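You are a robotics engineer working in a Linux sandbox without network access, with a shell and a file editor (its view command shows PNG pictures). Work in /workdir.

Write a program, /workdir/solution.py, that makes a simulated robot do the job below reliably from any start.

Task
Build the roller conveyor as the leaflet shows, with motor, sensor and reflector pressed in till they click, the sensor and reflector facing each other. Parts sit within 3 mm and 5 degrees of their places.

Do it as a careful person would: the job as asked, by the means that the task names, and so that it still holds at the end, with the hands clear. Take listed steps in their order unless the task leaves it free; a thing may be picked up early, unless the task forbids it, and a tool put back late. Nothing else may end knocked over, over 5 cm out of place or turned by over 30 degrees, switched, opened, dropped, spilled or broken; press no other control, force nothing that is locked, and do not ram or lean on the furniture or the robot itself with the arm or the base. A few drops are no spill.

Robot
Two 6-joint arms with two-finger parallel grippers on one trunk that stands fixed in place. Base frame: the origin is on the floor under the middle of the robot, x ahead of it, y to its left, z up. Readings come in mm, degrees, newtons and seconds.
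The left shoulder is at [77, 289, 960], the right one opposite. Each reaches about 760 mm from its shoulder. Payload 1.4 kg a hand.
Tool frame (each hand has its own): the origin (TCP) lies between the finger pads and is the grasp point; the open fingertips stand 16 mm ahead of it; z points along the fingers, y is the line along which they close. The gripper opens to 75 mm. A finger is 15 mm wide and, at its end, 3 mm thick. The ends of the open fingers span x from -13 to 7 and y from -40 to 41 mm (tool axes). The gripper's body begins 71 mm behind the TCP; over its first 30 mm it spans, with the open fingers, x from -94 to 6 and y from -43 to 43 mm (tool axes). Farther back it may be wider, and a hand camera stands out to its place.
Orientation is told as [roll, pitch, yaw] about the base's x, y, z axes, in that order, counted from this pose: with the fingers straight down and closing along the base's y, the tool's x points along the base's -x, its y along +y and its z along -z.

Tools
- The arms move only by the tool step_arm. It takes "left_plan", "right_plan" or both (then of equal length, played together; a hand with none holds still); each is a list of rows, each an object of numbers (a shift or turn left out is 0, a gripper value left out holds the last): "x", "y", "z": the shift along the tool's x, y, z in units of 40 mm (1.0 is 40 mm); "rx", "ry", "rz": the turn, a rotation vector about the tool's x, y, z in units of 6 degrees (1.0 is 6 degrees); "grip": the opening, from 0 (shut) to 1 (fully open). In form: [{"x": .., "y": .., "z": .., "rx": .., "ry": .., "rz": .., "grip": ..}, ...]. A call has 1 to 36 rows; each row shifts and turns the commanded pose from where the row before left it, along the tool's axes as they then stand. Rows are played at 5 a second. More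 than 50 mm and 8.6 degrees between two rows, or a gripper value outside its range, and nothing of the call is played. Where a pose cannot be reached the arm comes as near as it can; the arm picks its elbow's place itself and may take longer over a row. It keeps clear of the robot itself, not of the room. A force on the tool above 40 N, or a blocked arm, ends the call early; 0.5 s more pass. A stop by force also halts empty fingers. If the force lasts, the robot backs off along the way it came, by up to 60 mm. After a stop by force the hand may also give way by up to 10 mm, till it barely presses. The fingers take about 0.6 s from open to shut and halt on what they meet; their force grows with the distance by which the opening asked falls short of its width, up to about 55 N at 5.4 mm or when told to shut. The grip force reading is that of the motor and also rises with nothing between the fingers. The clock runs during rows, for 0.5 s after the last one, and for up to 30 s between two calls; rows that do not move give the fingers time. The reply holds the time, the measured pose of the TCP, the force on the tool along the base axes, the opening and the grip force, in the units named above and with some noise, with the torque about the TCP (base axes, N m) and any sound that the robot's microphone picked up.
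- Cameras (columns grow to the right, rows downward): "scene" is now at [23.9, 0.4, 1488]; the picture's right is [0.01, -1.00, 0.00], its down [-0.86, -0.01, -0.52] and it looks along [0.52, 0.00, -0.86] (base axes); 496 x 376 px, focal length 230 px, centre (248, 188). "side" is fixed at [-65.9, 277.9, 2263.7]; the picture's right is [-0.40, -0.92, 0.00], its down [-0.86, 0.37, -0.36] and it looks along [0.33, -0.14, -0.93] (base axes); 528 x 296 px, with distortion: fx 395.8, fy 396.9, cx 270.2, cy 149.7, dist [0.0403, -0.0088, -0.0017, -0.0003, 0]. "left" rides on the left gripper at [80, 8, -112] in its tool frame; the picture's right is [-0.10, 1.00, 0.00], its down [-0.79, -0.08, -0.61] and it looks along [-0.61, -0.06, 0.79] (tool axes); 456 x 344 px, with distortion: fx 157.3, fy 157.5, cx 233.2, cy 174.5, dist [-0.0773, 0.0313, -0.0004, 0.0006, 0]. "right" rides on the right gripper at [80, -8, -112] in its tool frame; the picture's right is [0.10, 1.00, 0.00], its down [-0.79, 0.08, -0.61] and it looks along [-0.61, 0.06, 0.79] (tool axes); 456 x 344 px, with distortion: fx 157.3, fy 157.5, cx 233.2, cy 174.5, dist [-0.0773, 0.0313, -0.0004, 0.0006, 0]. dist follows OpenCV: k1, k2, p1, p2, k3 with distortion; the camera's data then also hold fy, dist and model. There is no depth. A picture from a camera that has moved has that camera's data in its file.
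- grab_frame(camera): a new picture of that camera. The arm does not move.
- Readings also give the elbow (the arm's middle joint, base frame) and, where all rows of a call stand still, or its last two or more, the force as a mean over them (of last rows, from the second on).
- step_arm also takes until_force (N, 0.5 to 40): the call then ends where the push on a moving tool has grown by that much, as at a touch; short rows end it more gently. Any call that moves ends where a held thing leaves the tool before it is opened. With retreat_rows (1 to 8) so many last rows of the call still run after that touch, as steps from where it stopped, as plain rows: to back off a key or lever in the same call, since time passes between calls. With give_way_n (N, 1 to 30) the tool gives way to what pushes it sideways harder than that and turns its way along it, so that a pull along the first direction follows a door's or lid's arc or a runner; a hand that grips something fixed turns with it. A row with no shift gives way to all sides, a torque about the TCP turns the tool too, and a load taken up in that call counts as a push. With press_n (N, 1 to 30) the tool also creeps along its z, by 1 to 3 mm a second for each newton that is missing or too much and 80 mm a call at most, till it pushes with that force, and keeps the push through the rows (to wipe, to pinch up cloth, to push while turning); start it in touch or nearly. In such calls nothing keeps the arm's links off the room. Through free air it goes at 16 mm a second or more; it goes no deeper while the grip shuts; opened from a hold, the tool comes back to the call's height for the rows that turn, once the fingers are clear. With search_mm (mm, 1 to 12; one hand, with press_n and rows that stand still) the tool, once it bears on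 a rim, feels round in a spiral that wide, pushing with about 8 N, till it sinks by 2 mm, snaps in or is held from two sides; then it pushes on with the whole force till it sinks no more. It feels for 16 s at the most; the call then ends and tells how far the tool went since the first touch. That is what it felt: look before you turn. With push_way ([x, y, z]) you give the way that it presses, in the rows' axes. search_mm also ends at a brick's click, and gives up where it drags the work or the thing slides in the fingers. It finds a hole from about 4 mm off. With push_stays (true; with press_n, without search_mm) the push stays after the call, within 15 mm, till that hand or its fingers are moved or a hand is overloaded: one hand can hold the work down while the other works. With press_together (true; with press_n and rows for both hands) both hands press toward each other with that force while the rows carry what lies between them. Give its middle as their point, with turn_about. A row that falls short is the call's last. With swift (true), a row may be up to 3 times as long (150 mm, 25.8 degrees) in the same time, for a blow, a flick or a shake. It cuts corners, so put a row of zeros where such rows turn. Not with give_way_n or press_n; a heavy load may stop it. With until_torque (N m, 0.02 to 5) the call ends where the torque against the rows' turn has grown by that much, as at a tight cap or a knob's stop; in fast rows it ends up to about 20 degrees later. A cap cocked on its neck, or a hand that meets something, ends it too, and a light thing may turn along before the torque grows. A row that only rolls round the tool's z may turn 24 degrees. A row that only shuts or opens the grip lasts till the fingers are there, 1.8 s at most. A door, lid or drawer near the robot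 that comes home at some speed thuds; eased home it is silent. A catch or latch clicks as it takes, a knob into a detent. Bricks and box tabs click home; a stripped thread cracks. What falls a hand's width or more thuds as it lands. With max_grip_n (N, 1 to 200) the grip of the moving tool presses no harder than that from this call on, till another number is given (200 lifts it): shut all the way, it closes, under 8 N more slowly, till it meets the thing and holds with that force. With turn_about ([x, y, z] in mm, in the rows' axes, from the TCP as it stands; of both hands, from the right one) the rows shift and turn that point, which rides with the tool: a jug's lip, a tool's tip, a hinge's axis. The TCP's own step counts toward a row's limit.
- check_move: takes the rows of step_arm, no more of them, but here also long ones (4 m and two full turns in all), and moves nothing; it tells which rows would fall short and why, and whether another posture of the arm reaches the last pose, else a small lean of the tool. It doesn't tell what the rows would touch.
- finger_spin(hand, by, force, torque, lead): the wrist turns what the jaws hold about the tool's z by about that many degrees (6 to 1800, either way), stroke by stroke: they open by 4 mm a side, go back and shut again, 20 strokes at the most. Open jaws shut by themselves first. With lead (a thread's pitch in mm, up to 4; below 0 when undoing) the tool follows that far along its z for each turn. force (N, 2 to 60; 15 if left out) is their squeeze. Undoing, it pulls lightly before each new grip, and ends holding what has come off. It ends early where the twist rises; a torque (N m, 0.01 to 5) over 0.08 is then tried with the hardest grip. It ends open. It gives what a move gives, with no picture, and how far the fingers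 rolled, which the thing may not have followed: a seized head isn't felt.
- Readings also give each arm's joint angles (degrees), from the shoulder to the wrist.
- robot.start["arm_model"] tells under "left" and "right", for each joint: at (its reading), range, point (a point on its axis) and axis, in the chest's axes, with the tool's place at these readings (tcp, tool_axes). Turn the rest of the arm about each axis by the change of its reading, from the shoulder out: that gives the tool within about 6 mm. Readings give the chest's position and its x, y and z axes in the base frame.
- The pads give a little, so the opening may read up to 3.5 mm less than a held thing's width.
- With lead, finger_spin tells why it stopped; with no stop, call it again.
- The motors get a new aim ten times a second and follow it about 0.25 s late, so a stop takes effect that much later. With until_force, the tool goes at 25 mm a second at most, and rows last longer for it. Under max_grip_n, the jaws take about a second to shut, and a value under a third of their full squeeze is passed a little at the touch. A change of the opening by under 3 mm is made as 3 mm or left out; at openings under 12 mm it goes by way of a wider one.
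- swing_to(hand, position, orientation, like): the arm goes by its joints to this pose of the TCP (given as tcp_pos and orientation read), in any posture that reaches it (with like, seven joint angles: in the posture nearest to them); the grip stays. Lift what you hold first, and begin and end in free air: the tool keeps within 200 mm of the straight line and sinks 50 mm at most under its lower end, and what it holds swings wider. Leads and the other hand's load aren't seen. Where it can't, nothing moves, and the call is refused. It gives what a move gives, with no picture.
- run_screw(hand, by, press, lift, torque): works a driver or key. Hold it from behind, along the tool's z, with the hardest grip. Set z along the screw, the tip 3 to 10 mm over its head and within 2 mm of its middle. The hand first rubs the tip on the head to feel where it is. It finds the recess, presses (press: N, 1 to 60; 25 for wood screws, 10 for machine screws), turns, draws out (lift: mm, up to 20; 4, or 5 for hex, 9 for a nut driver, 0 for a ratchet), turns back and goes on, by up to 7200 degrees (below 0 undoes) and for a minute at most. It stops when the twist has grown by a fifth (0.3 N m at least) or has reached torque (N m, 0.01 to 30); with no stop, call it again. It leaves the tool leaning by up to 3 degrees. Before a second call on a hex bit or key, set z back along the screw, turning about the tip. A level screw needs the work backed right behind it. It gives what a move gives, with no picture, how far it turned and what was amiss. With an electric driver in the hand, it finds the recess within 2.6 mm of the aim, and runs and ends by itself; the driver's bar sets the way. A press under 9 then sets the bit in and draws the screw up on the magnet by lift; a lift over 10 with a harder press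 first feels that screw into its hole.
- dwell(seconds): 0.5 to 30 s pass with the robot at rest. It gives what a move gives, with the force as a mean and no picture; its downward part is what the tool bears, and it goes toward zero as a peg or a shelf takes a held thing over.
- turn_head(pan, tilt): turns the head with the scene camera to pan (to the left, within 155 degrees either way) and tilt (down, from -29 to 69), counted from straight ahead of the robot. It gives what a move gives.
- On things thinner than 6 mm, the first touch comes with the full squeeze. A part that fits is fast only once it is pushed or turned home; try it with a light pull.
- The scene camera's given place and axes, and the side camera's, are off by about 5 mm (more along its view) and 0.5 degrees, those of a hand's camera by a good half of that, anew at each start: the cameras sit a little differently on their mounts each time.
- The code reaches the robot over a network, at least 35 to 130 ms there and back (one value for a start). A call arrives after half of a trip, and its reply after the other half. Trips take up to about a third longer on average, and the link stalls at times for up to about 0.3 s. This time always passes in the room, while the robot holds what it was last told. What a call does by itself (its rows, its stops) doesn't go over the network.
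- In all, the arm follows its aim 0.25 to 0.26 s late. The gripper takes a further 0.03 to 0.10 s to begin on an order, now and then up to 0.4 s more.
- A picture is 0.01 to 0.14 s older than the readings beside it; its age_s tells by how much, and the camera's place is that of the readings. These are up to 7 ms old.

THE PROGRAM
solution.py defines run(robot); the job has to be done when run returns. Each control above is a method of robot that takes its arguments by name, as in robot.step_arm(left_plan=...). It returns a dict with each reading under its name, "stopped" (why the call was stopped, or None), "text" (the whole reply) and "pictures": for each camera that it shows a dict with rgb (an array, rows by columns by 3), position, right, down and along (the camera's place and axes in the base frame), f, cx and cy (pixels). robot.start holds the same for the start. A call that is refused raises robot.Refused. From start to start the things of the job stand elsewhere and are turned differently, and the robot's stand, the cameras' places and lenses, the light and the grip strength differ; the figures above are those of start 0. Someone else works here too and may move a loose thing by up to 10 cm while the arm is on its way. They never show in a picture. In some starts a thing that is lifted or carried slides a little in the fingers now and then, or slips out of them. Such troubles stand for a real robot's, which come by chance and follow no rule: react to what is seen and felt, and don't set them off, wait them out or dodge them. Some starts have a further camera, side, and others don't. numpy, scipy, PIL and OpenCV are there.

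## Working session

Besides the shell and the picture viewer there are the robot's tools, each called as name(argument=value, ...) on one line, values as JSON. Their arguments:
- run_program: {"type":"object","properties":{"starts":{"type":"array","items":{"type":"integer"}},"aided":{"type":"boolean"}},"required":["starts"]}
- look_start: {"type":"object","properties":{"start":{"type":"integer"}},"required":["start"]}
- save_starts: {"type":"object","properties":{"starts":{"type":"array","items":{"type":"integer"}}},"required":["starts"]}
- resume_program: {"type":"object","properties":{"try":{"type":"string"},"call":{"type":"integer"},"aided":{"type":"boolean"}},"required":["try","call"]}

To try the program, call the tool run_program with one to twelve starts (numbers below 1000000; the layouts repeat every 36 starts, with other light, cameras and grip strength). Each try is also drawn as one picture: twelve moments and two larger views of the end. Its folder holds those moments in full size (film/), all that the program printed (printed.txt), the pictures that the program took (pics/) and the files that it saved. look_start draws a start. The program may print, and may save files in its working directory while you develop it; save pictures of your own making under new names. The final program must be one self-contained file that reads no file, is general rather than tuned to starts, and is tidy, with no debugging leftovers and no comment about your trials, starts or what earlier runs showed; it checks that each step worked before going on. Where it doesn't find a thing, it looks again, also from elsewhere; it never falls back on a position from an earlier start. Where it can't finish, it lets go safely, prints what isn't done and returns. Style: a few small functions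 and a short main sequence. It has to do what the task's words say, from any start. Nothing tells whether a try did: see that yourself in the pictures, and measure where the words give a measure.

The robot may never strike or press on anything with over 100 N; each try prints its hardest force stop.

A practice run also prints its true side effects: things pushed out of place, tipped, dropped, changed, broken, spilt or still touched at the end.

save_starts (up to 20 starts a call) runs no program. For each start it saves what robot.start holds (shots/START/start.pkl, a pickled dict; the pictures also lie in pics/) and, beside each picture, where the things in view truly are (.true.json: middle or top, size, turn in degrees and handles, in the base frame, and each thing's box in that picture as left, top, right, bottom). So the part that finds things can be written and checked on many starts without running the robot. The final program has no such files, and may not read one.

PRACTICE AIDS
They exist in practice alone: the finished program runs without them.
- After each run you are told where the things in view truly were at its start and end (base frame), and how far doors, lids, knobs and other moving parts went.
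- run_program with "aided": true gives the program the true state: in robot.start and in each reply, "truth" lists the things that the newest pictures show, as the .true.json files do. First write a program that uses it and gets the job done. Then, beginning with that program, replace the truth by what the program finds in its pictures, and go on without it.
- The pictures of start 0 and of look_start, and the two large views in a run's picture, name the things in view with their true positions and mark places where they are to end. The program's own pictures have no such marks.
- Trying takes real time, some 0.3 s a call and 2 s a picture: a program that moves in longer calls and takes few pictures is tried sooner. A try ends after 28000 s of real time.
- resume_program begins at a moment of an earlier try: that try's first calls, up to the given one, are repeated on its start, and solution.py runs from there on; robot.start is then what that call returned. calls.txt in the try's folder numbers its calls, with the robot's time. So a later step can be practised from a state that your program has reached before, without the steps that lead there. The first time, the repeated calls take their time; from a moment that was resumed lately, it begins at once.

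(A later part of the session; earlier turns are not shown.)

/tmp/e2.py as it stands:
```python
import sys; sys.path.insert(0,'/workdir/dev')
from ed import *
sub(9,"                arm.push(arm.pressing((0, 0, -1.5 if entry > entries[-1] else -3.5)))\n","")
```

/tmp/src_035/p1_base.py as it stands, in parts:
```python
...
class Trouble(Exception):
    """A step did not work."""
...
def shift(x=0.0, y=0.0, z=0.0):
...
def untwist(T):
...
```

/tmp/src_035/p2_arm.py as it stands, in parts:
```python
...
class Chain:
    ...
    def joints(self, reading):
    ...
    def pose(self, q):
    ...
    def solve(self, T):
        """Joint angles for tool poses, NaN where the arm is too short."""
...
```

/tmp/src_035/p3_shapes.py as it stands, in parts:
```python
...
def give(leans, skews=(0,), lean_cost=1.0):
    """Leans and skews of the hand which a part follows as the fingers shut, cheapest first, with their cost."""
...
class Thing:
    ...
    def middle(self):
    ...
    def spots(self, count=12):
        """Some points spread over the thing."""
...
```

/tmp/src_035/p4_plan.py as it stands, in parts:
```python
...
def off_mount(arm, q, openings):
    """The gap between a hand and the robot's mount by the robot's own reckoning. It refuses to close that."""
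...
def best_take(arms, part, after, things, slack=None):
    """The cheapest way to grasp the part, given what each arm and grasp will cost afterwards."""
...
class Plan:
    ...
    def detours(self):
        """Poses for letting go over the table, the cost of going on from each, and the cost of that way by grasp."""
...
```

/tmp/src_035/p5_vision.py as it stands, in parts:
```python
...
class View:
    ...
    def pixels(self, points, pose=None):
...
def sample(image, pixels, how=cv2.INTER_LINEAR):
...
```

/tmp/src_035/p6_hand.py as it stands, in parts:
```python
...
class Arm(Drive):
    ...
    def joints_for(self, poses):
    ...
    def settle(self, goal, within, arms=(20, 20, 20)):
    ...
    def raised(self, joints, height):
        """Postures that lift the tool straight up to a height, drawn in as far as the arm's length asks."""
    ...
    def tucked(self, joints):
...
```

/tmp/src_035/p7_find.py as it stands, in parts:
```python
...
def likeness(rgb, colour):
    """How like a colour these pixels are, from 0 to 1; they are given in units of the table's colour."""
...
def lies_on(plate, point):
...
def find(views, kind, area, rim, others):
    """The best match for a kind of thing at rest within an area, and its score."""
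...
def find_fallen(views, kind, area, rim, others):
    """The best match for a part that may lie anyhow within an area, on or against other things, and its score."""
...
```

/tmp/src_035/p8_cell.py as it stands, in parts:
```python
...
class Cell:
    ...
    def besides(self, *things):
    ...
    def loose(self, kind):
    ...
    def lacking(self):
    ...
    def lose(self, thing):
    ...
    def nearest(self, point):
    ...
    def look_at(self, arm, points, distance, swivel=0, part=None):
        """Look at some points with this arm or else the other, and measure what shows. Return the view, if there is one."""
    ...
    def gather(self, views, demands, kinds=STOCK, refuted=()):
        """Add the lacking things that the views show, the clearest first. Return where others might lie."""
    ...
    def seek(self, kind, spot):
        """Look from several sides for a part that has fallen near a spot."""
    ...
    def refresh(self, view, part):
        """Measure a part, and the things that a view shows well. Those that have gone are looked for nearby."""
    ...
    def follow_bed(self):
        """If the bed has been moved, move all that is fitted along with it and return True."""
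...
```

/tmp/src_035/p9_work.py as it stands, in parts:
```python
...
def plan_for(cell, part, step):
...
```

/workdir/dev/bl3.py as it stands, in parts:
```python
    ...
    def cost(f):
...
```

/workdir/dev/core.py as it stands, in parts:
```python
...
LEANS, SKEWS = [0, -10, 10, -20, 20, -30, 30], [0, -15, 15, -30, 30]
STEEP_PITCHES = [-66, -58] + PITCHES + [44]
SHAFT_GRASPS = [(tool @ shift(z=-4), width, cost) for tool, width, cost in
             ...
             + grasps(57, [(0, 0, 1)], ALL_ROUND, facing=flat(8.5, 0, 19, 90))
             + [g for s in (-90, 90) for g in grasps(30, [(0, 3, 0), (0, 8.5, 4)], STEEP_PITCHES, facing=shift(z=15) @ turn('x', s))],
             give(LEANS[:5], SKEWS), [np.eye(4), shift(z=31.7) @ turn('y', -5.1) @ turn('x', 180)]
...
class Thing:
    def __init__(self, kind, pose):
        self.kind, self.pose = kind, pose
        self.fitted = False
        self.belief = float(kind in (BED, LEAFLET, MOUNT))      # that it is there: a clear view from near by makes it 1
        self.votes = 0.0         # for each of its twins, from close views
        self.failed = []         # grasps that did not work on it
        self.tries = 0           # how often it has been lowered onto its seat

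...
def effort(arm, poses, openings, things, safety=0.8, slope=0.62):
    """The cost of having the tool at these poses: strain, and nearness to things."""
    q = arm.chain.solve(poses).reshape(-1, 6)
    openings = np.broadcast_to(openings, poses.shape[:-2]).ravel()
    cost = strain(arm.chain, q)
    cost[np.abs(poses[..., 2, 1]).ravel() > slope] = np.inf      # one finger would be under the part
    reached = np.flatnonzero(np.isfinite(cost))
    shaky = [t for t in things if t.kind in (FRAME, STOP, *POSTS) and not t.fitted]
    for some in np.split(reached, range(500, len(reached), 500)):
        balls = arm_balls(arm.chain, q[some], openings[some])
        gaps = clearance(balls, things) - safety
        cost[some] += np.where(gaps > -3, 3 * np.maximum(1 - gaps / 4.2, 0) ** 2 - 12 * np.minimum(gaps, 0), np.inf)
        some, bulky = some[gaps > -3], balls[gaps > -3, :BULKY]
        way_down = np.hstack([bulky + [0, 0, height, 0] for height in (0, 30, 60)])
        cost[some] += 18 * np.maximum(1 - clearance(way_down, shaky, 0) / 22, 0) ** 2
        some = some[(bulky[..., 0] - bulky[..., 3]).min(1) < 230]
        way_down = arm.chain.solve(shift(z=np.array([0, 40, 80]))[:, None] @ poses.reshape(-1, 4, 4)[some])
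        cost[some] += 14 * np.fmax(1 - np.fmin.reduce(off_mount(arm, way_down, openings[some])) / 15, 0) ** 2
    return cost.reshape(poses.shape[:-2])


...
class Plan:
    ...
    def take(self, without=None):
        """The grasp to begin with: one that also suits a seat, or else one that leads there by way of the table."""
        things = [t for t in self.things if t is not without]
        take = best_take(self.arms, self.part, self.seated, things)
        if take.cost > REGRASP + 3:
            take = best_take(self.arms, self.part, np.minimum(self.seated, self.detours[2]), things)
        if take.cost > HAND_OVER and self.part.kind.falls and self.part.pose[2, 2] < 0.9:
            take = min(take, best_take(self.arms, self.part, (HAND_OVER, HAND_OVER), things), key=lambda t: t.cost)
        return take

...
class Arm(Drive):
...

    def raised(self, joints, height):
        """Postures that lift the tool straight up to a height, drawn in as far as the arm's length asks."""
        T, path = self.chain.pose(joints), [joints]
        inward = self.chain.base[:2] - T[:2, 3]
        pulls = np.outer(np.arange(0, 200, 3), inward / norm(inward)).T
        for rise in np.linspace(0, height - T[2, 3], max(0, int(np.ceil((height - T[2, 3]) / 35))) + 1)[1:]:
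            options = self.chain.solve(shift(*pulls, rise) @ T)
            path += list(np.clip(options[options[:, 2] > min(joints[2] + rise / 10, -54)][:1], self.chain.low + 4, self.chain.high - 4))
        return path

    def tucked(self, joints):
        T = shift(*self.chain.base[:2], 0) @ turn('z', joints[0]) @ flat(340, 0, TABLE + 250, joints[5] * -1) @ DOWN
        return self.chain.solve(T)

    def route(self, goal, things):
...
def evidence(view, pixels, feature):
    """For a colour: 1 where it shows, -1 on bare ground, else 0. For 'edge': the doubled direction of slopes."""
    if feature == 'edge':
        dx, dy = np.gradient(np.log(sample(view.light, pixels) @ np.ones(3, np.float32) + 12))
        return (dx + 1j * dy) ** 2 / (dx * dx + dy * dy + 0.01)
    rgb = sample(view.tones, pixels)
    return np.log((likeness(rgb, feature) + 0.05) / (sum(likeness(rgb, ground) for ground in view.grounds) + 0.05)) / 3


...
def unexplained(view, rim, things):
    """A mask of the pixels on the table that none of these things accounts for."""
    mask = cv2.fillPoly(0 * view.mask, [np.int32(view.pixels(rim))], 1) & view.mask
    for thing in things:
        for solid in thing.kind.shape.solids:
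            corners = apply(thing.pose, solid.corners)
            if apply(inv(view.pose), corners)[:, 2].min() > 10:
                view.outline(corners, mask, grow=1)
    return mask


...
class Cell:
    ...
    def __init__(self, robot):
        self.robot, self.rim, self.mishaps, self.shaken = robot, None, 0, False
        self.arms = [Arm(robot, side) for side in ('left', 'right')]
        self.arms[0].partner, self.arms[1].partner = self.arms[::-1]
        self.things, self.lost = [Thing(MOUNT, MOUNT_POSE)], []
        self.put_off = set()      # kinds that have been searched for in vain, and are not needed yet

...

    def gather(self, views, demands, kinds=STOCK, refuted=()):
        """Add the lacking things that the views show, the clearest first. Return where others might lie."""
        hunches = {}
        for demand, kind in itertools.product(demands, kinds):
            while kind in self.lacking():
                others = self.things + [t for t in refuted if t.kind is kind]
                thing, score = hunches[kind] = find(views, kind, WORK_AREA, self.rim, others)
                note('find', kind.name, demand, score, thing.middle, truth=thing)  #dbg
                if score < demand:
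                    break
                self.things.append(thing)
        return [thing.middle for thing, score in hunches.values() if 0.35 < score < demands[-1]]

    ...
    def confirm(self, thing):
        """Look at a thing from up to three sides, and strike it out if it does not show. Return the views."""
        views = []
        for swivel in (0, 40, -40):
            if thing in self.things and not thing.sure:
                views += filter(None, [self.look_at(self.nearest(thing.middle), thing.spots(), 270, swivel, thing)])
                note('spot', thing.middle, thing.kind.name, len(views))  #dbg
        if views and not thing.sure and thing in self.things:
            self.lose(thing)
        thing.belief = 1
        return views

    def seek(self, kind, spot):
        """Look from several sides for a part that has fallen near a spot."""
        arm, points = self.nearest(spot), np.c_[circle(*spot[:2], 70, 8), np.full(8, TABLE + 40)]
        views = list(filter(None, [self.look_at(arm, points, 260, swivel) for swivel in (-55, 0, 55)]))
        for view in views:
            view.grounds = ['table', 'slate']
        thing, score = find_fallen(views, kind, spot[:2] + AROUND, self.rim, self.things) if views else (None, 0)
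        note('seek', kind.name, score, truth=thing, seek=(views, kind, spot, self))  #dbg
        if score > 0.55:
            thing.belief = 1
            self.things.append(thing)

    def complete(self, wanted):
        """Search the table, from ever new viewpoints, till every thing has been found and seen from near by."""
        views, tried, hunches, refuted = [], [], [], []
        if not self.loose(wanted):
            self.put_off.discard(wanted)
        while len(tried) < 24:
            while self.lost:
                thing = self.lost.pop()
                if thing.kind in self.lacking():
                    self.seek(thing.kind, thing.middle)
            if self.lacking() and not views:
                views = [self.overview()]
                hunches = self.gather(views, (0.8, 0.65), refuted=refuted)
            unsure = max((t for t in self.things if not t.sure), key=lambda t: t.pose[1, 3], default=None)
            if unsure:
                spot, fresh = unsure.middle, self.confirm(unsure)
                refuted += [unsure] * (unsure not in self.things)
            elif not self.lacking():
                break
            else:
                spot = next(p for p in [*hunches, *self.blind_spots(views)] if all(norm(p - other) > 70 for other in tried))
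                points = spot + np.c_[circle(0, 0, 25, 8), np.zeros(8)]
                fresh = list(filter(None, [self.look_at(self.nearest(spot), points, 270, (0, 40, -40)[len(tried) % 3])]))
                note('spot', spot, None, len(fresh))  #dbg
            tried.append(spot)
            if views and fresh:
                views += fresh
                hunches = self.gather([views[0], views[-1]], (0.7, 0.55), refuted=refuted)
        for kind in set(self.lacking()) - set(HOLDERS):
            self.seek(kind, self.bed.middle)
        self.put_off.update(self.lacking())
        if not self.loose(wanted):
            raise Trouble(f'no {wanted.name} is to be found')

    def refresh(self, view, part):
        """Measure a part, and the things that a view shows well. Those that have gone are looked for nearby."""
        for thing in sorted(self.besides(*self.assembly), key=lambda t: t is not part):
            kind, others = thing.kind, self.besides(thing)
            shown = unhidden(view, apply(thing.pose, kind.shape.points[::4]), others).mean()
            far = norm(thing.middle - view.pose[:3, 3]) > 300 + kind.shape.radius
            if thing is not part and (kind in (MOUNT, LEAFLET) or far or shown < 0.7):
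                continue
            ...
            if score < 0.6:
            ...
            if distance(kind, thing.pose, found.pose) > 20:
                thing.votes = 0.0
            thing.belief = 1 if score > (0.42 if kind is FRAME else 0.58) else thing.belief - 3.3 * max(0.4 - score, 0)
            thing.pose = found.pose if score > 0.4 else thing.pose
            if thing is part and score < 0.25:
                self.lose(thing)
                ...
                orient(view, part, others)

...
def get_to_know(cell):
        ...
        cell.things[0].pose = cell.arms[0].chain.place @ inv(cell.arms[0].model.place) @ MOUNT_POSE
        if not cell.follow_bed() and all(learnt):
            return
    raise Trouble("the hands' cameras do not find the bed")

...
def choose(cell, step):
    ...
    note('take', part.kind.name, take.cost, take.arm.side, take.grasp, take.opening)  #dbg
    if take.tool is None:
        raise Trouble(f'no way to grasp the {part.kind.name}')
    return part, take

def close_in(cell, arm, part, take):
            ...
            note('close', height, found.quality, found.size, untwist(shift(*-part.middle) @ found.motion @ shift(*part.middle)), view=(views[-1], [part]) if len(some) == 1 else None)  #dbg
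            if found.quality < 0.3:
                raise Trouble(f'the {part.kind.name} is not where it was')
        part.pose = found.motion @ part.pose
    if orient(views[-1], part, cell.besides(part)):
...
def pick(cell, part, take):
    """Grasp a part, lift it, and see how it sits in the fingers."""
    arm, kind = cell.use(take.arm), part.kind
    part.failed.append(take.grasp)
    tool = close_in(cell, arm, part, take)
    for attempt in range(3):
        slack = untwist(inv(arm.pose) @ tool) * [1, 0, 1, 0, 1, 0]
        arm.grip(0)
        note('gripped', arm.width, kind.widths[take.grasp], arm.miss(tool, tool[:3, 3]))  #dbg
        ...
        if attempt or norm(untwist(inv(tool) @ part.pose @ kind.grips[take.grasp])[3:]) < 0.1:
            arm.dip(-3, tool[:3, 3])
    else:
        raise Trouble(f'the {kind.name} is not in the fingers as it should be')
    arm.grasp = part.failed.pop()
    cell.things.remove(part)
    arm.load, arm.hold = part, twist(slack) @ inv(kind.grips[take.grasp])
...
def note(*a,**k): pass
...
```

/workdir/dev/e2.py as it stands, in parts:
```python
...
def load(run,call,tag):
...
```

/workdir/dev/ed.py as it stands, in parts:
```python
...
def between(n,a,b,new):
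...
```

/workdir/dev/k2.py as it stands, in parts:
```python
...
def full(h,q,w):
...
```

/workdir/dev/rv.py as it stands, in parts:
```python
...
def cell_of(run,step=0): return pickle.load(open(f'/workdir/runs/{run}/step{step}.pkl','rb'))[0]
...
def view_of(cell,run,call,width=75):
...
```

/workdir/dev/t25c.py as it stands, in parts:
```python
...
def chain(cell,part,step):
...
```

```bash
cd /workdir/dev; ./E <<'EOF'
# A: keep off the mount on the way up and down
between(6,'    def raised(self, joints, height):','    def tucked(','''    def raised(self, joints, height):
        """Postures that lift the tool to a height: straight, but drawn in if the arm is too short, or out from the mount."""
        T, path = self.chain.pose(joints), [joints]
        inward = self.chain.base[:2] - T[:2, 3]
        for rise in np.linspace(0, height - T[2, 3], max(0, int(np.ceil((height - T[2, 3]) / 35))) + 1)[1:]:
            pulls = np.r_[np.outer(np.arange(0, 200, 3), inward / norm(inward)), np.outer(np.arange(2, rise / 3, 2), (1, 0))]
            options = self.chain.solve(shift(*pulls.T, rise) @ T)
            bent = options[:, 2] > min(joints[2] + rise / 10, -54)
            if bent.any():
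                worth = np.minimum(off_mount(self, options[bent], np.full(bent.sum(), self.width)), 13) - norm(pulls[bent], axis=1) / 5
                path.append(np.clip(options[bent][worth.argmax()], self.chain.low + 4, self.chain.high - 4))
        return path

''')
between(4,'        way_down = arm.chain.solve(shift(z=np.array([0, 40, 80]))','    return cost.reshape','''        way_down = arm.chain.solve(shift([0, 10, 20], 0, [0, 40, 80])[:, None] @ poses.reshape(-1, 4, 4)[some])
        gaps = np.fmin.reduce(off_mount(arm, way_down, openings[some]))
        cost[some] += 14 * np.fmax(1 - gaps / 18, 0) ** 2 + 6 * np.fmax(7 - gaps, 0)
''')
# D: last-resort grasps
sub(3,"[(0, 3, 0), (0, 8.5, 4)], STEEP_PITCHES, facing","[(0, 3, 0), (0, 8.5, 4), (-13, 8.5, 12), (13, 8.5, 12)], STEEP_PITCHES,\n                                                       facing")
sub(4,"""        if take.cost > HAND_OVER and self.part.kind.falls""","""        if take.cost > HAND_OVER and self.part.kind is MOTOR:
            take = best_take(self.arms, self.part, np.minimum(self.seated, self.detours[2]), things, GIVE_FAR)
        if take.cost > HAND_OVER and self.part.kind.falls""")
sub(3,"STEEP_PITCHES = ","GIVE_FAR = give(LEANS + [-38, 38], SKEWS + [-45, 45])\nSTEEP_PITCHES = ")
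sub(3,"        self.votes = 0.0 ","        self.score = 0.0         # its best match in a view from near by\n        self.votes = 0.0 ")
# E, F
sub(7,"""    rgb = sample(view.tones, pixels)
    return np.log((likeness(rgb, feature) + 0.05) / (sum(likeness(rgb, ground) for ground in view.grounds) + 0.05)) / 3""",
"""    rgb, grounds = sample(view.tones, pixels), view.grounds + ['wood'] * (feature == 'yellow')
    return np.log((likeness(rgb, feature) + 0.05) / (sum(likeness(rgb, ground) for ground in grounds) + 0.05)) / 3""")
sub(7,"""    mask = cv2.fillPoly(0 * view.mask, [np.int32(view.pixels(rim))], 1) & view.mask""",
"""    rim = rim - np.outer(rim[:, 0] < 225, (55, 0, 0))      # from the head, the mount hides the table's near edge
    mask = cv2.fillPoly(0 * view.mask, [np.int32(view.pixels(rim))], 1) & view.mask""")
# C
sub(8,"""        self.put_off = set() ""","""        self.refuted = []         # things that seemed to be there, but were not
        self.put_off = set() """)
sub(8,"def gather(self, views, demands, kinds=STOCK, refuted=()):","def gather(self, views, demands, kinds=STOCK):")
sub(8,"[t for t in refuted if t.kind is kind]","[t for t in self.refuted if t.kind is kind]")
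sub(8,", refuted=refuted)",")",True)
between(8,"        for swivel in (0, 40, -40):\n            if thing in self.things","    def seek(",'''        for swivel, distance_ in (0, 270), (40, 170 + thing.kind.shape.radius / 2), (-40, 170 + thing.kind.shape.radius / 2):
            if thing in self.things and not thing.sure:
                views += filter(None, [self.look_at(self.nearest(thing.middle), thing.spots(), distance_, swivel, thing)])
                note('spot', thing.middle, thing.kind.name, len(views))  #dbg
        if views and not thing.sure and thing in self.things:
            self.lose(thing)
        self.refuted += [thing] * (thing not in self.things)
        thing.belief = 1
        return views

''')
sub(8,"distance_","reach",True)
sub(8,"""        thing, score = find_fallen(views, kind, spot[:2] + AROUND, self.rim, self.things) if views else (None, 0)""",
"""        others = self.things + [t for t in self.refuted if t.failed]
        thing, score = find_fallen(views, kind, spot[:2] + AROUND, self.rim, others) if views else (None, 0)""")
sub(8,"""            thing.belief = 1
            self.things.append(thing)""","""            thing.belief, thing.score = 1, score
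            self.things.append(thing)""")
sub(8,"""        views, tried, hunches, refuted = [], [], [], []
""","""        views, tried, hunches = [], [], []
        for thing in self.loose(wanted):
            if len(thing.failed) > max(2, 10 * thing.score - 4):
                self.lose(thing)
                self.refuted.append(thing)
""")
sub(8,"""                refuted += [unsure] * (unsure not in self.things)
""","")
between(8,"        for kind in set(self.lacking()) - set(HOLDERS):","    def refresh(",'''        self.make_do(wanted)

    def make_do(self, wanted):
        """For what a search has not found, go by what showed faintly, or look whether it has fallen onto the bed."""
        faint = [t for t in self.refuted if t.kind is wanted and t.score > 0.42 and not t.failed]
        if faint and not self.loose(wanted):
            self.things.append(max(faint, key=lambda t: t.score))
            self.refuted.remove(self.things[-1])
        for kind in self.lacking():
            if self.mishaps and kind not in HOLDERS:
                self.seek(kind, self.bed.middle)
        self.put_off.update(self.lacking())
        if not self.loose(wanted):
            self.refuted = []
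            raise Trouble(f'no {wanted.name} is to be found')

    def doubt_holders(self, part=None):
        """A wooden holder may have been moved along with the part on it."""
        for holder in self.besides(part):
            if holder.kind in HOLDERS and (part is None or lies_on(holder, part.middle)):
                holder.belief = 0

''')
sub(8,"""                thing.votes = 0.0
""","""                thing.votes = 0.0
                self.doubt_holders(thing)
            thing.score = max(thing.score, score)
""")
# pick
sub(9,"""    if take.tool is None:
        raise Trouble(f'no way to grasp the {part.kind.name}')
    return part, take""","""    return part, take""")
sub(9,"""    arm, kind = cell.use(take.arm), part.kind
    part.failed.append(take.grasp)
""","""    part.failed.append(take.grasp)
    if take.tool is None:
        raise Trouble(f'no way to grasp the {part.kind.name}')
    arm, kind = cell.use(take.arm), part.kind
""")
sub(9,"            arm.dip(-3, tool[:3, 3])","            arm.settle(shift(z=3 * attempt + 3) @ tool, 1.5)")
sub(9,"    arm.grasp = part.failed.pop()\n","    arm.grasp, part.score = part.failed.pop(), np.inf\n")
sub(9,"            if found.quality < 0.3:\n                raise Trouble(f'the {part.kind.name} is not where it was')\n        part.pose","            if found.quality < max(0.35 - 0.05 * len(part.failed), 0.2):\n                raise Trouble(f'the {part.kind.name} is not where it was')\n        part.pose")
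sub(9,"    cell.follow_bed()\n    cell.shaken = False","    cell.follow_bed()\n    cell.doubt_holders()\n    cell.shaken = False")
EOF
cat > t2.py <<'EOF'
from rv import *
import time
np.set_printoptions(linewidth=200,suppress=True,precision=1)
def up(c):
    c.refuted=[]
    for t in c.things: t.score=1
for f in ['035_start138/dump/0106','035_start138/dump/0176','034_start102/dump/0114','035_start129/dump/0117']:
    c,part,truth=pickle.load(open(f'/workdir/runs/{f}_take.pkl','rb')); up(c); part.failed=[]
    t0=time.time(); plan=plan_for(c,part,STEPS[0]); take=plan.take(); a=take.arm
    print(f,round(take.cost,1),a.side,take.grasp,take.opening,round(time.time()-t0,1))
    if take.tool is None: continue
    a.width=take.opening; P=np.array(a.raised(a.joints_for(take.tool),take.tool[2,3]+160))
    print(' gaps',off_mount(a,P,np.full(len(P),a.width)),'dx',a.chain.pose(P)[:,0,3]-take.tool[0,3],'dir',take.tool[:3,2],'skew/lean',np.degrees(untwist(inv(part.pose@MOTOR.grips[take.grasp])@take.tool)[3:]))
run='035_start114'; c=cell_of(run,1); up(c); S=view_of(c,run,69)
for call in (142,154,728):
    v=view_of(c,run,call); t,s=find([S,v],RAIL,WORK_AREA,c.rim,c.things); print(call,t.middle.round(),round(s,2))
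EOF
python3 t2.py
```

```text
035_start138/dump/0106 27.2 left 220 44.0 10.8
 gaps [10.7 17.5 26.  38.1 37.6 50.1] dx [ 0.  12.5 21.6 33.1 31.4 33. ] dir [-0.4  0.2 -0.9] skew/lean [ 9.1 -0.   4.1]
035_start138/dump/0176 26.0 left 220 44.0 11.7
 gaps [11.8 15.  23.5 35.4 38.  53.2] dx [ 0.   9.1 18.1 29.3 30.7 36. ] dir [-0.4  0.2 -0.9] skew/lean [ 9.1 -0.   4.1]
034_start102/dump/0114 33.1 left 246 48.0 14.3
 gaps [12.7 12.  24.6 30.3 36.2 58.5] dx [-0.  10.3 22.3 27.6 28.5 38. ] dir [-0.5  0.1 -0.9] skew/lean [18.3  0.   8.2]
035_start129/dump/0117 inf left 0 None 14.4
142 [191. 499. 747.] 1.0
154 [191. 500. 747.] 0.96
728 [194. 495. 748.] 1.04
```

```bash
cd /workdir/dev; ./E <<'EOF'
sub(6,"            options = self.chain.solve(shift(*pulls.T, rise) @ T)\n","            options = np.clip(self.chain.solve(shift(*pulls.T, rise) @ T), self.chain.low + 4, self.chain.high - 4)\n")
sub(6,"path.append(np.clip(options[bent][worth.argmax()], self.chain.low + 4, self.chain.high - 4))","path.append(options[bent][worth.argmax()])")
EOF
cat > t3.py <<'EOF'
from rv import *
np.set_printoptions(linewidth=200,suppress=True,precision=1)
c,part,truth=pickle.load(open(f'/workdir/runs/035_start129/dump/0117_take.pkl','rb'))
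print(part.pose, [a.chain.base for a in c.arms], [(t.kind.name,round(norm(t.middle-part.middle))) for t in c.things if norm(t.middle-part.middle)<260])
for things in (c.besides(part),[]):
  t=best_take(c.arms,part,(0,0),things,GIVE_FAR); print(t.cost,t.arm.side,t.grasp)
c,part,truth=pickle.load(open(f'/workdir/runs/035_start138/dump/0106_take.pkl','rb')); part.failed=[]
take=plan_for(c,part,STEPS[0]).take(); a=take.arm
a.width=take.opening; P=np.array(a.raised(a.joints_for(take.tool),take.tool[2,3]+160))
print(' gaps',off_mount(a,P,np.full(len(P),a.width)),'dx',a.chain.pose(P)[:,0,3]-take.tool[0,3],'dz',a.chain.pose(P)[:,2,3]-take.tool[2,3]); print(P,a.chain.low,a.chain.high)
EOF
python3 t3.py
```

```text
[[  -1.     0.     0.1  776.9]
 [  -0.1    0.    -1.  -190.1]
 [  -0.    -1.    -0.   756.7]
 [   0.     0.     0.     1. ]] [array([ 59.9, 300.2, 960.1]), array([  59.9, -299.8,  960.1])] [('stand', 212), ('end stop', 131), ('motor', 0), ('reflector', 203), ('sensor', 236)]
inf left 0
inf left 0
 gaps [10.7 14.6 14.4 22.7 37.6 50.1] dx [ 0.   9.7 10.2 17.9 31.4 33. ] dz [ -0.   29.7  54.   76.5  99.  128.2]
[[-62.5  71.2 -38.3 -10.9 -15.6   8.9]
 [-61.6  69.4 -42.2  -6.  -15.2   8. ]
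 [-62.2  65.9 -42.6  -6.  -15.4   8.6]
 [-62.3  64.  -46.3  -6.  -15.5   8.7]
 [-62.3  64.  -53.6  -6.  -15.5   8.6]
 [-62.   59.2 -51.6  -6.  -15.4   8.4]] [-173.  -88.  -71. -178.  -88. -118.] [148. 118.  85.  -2.  88. 118.]
```

```bash
cd /workdir/dev; ./E <<'EOF'
sub(4,"if take.cost > HAND_OVER and self.part.kind is MOTOR:","if take.tool is None and self.part.kind is MOTOR:")
EOF
rm -rf /tmp/src_036; cp -r ../src /tmp/src_036
df -h /workdir | tail -1
```

```text
/dev/vda        252G   26G   56G  32% /
```

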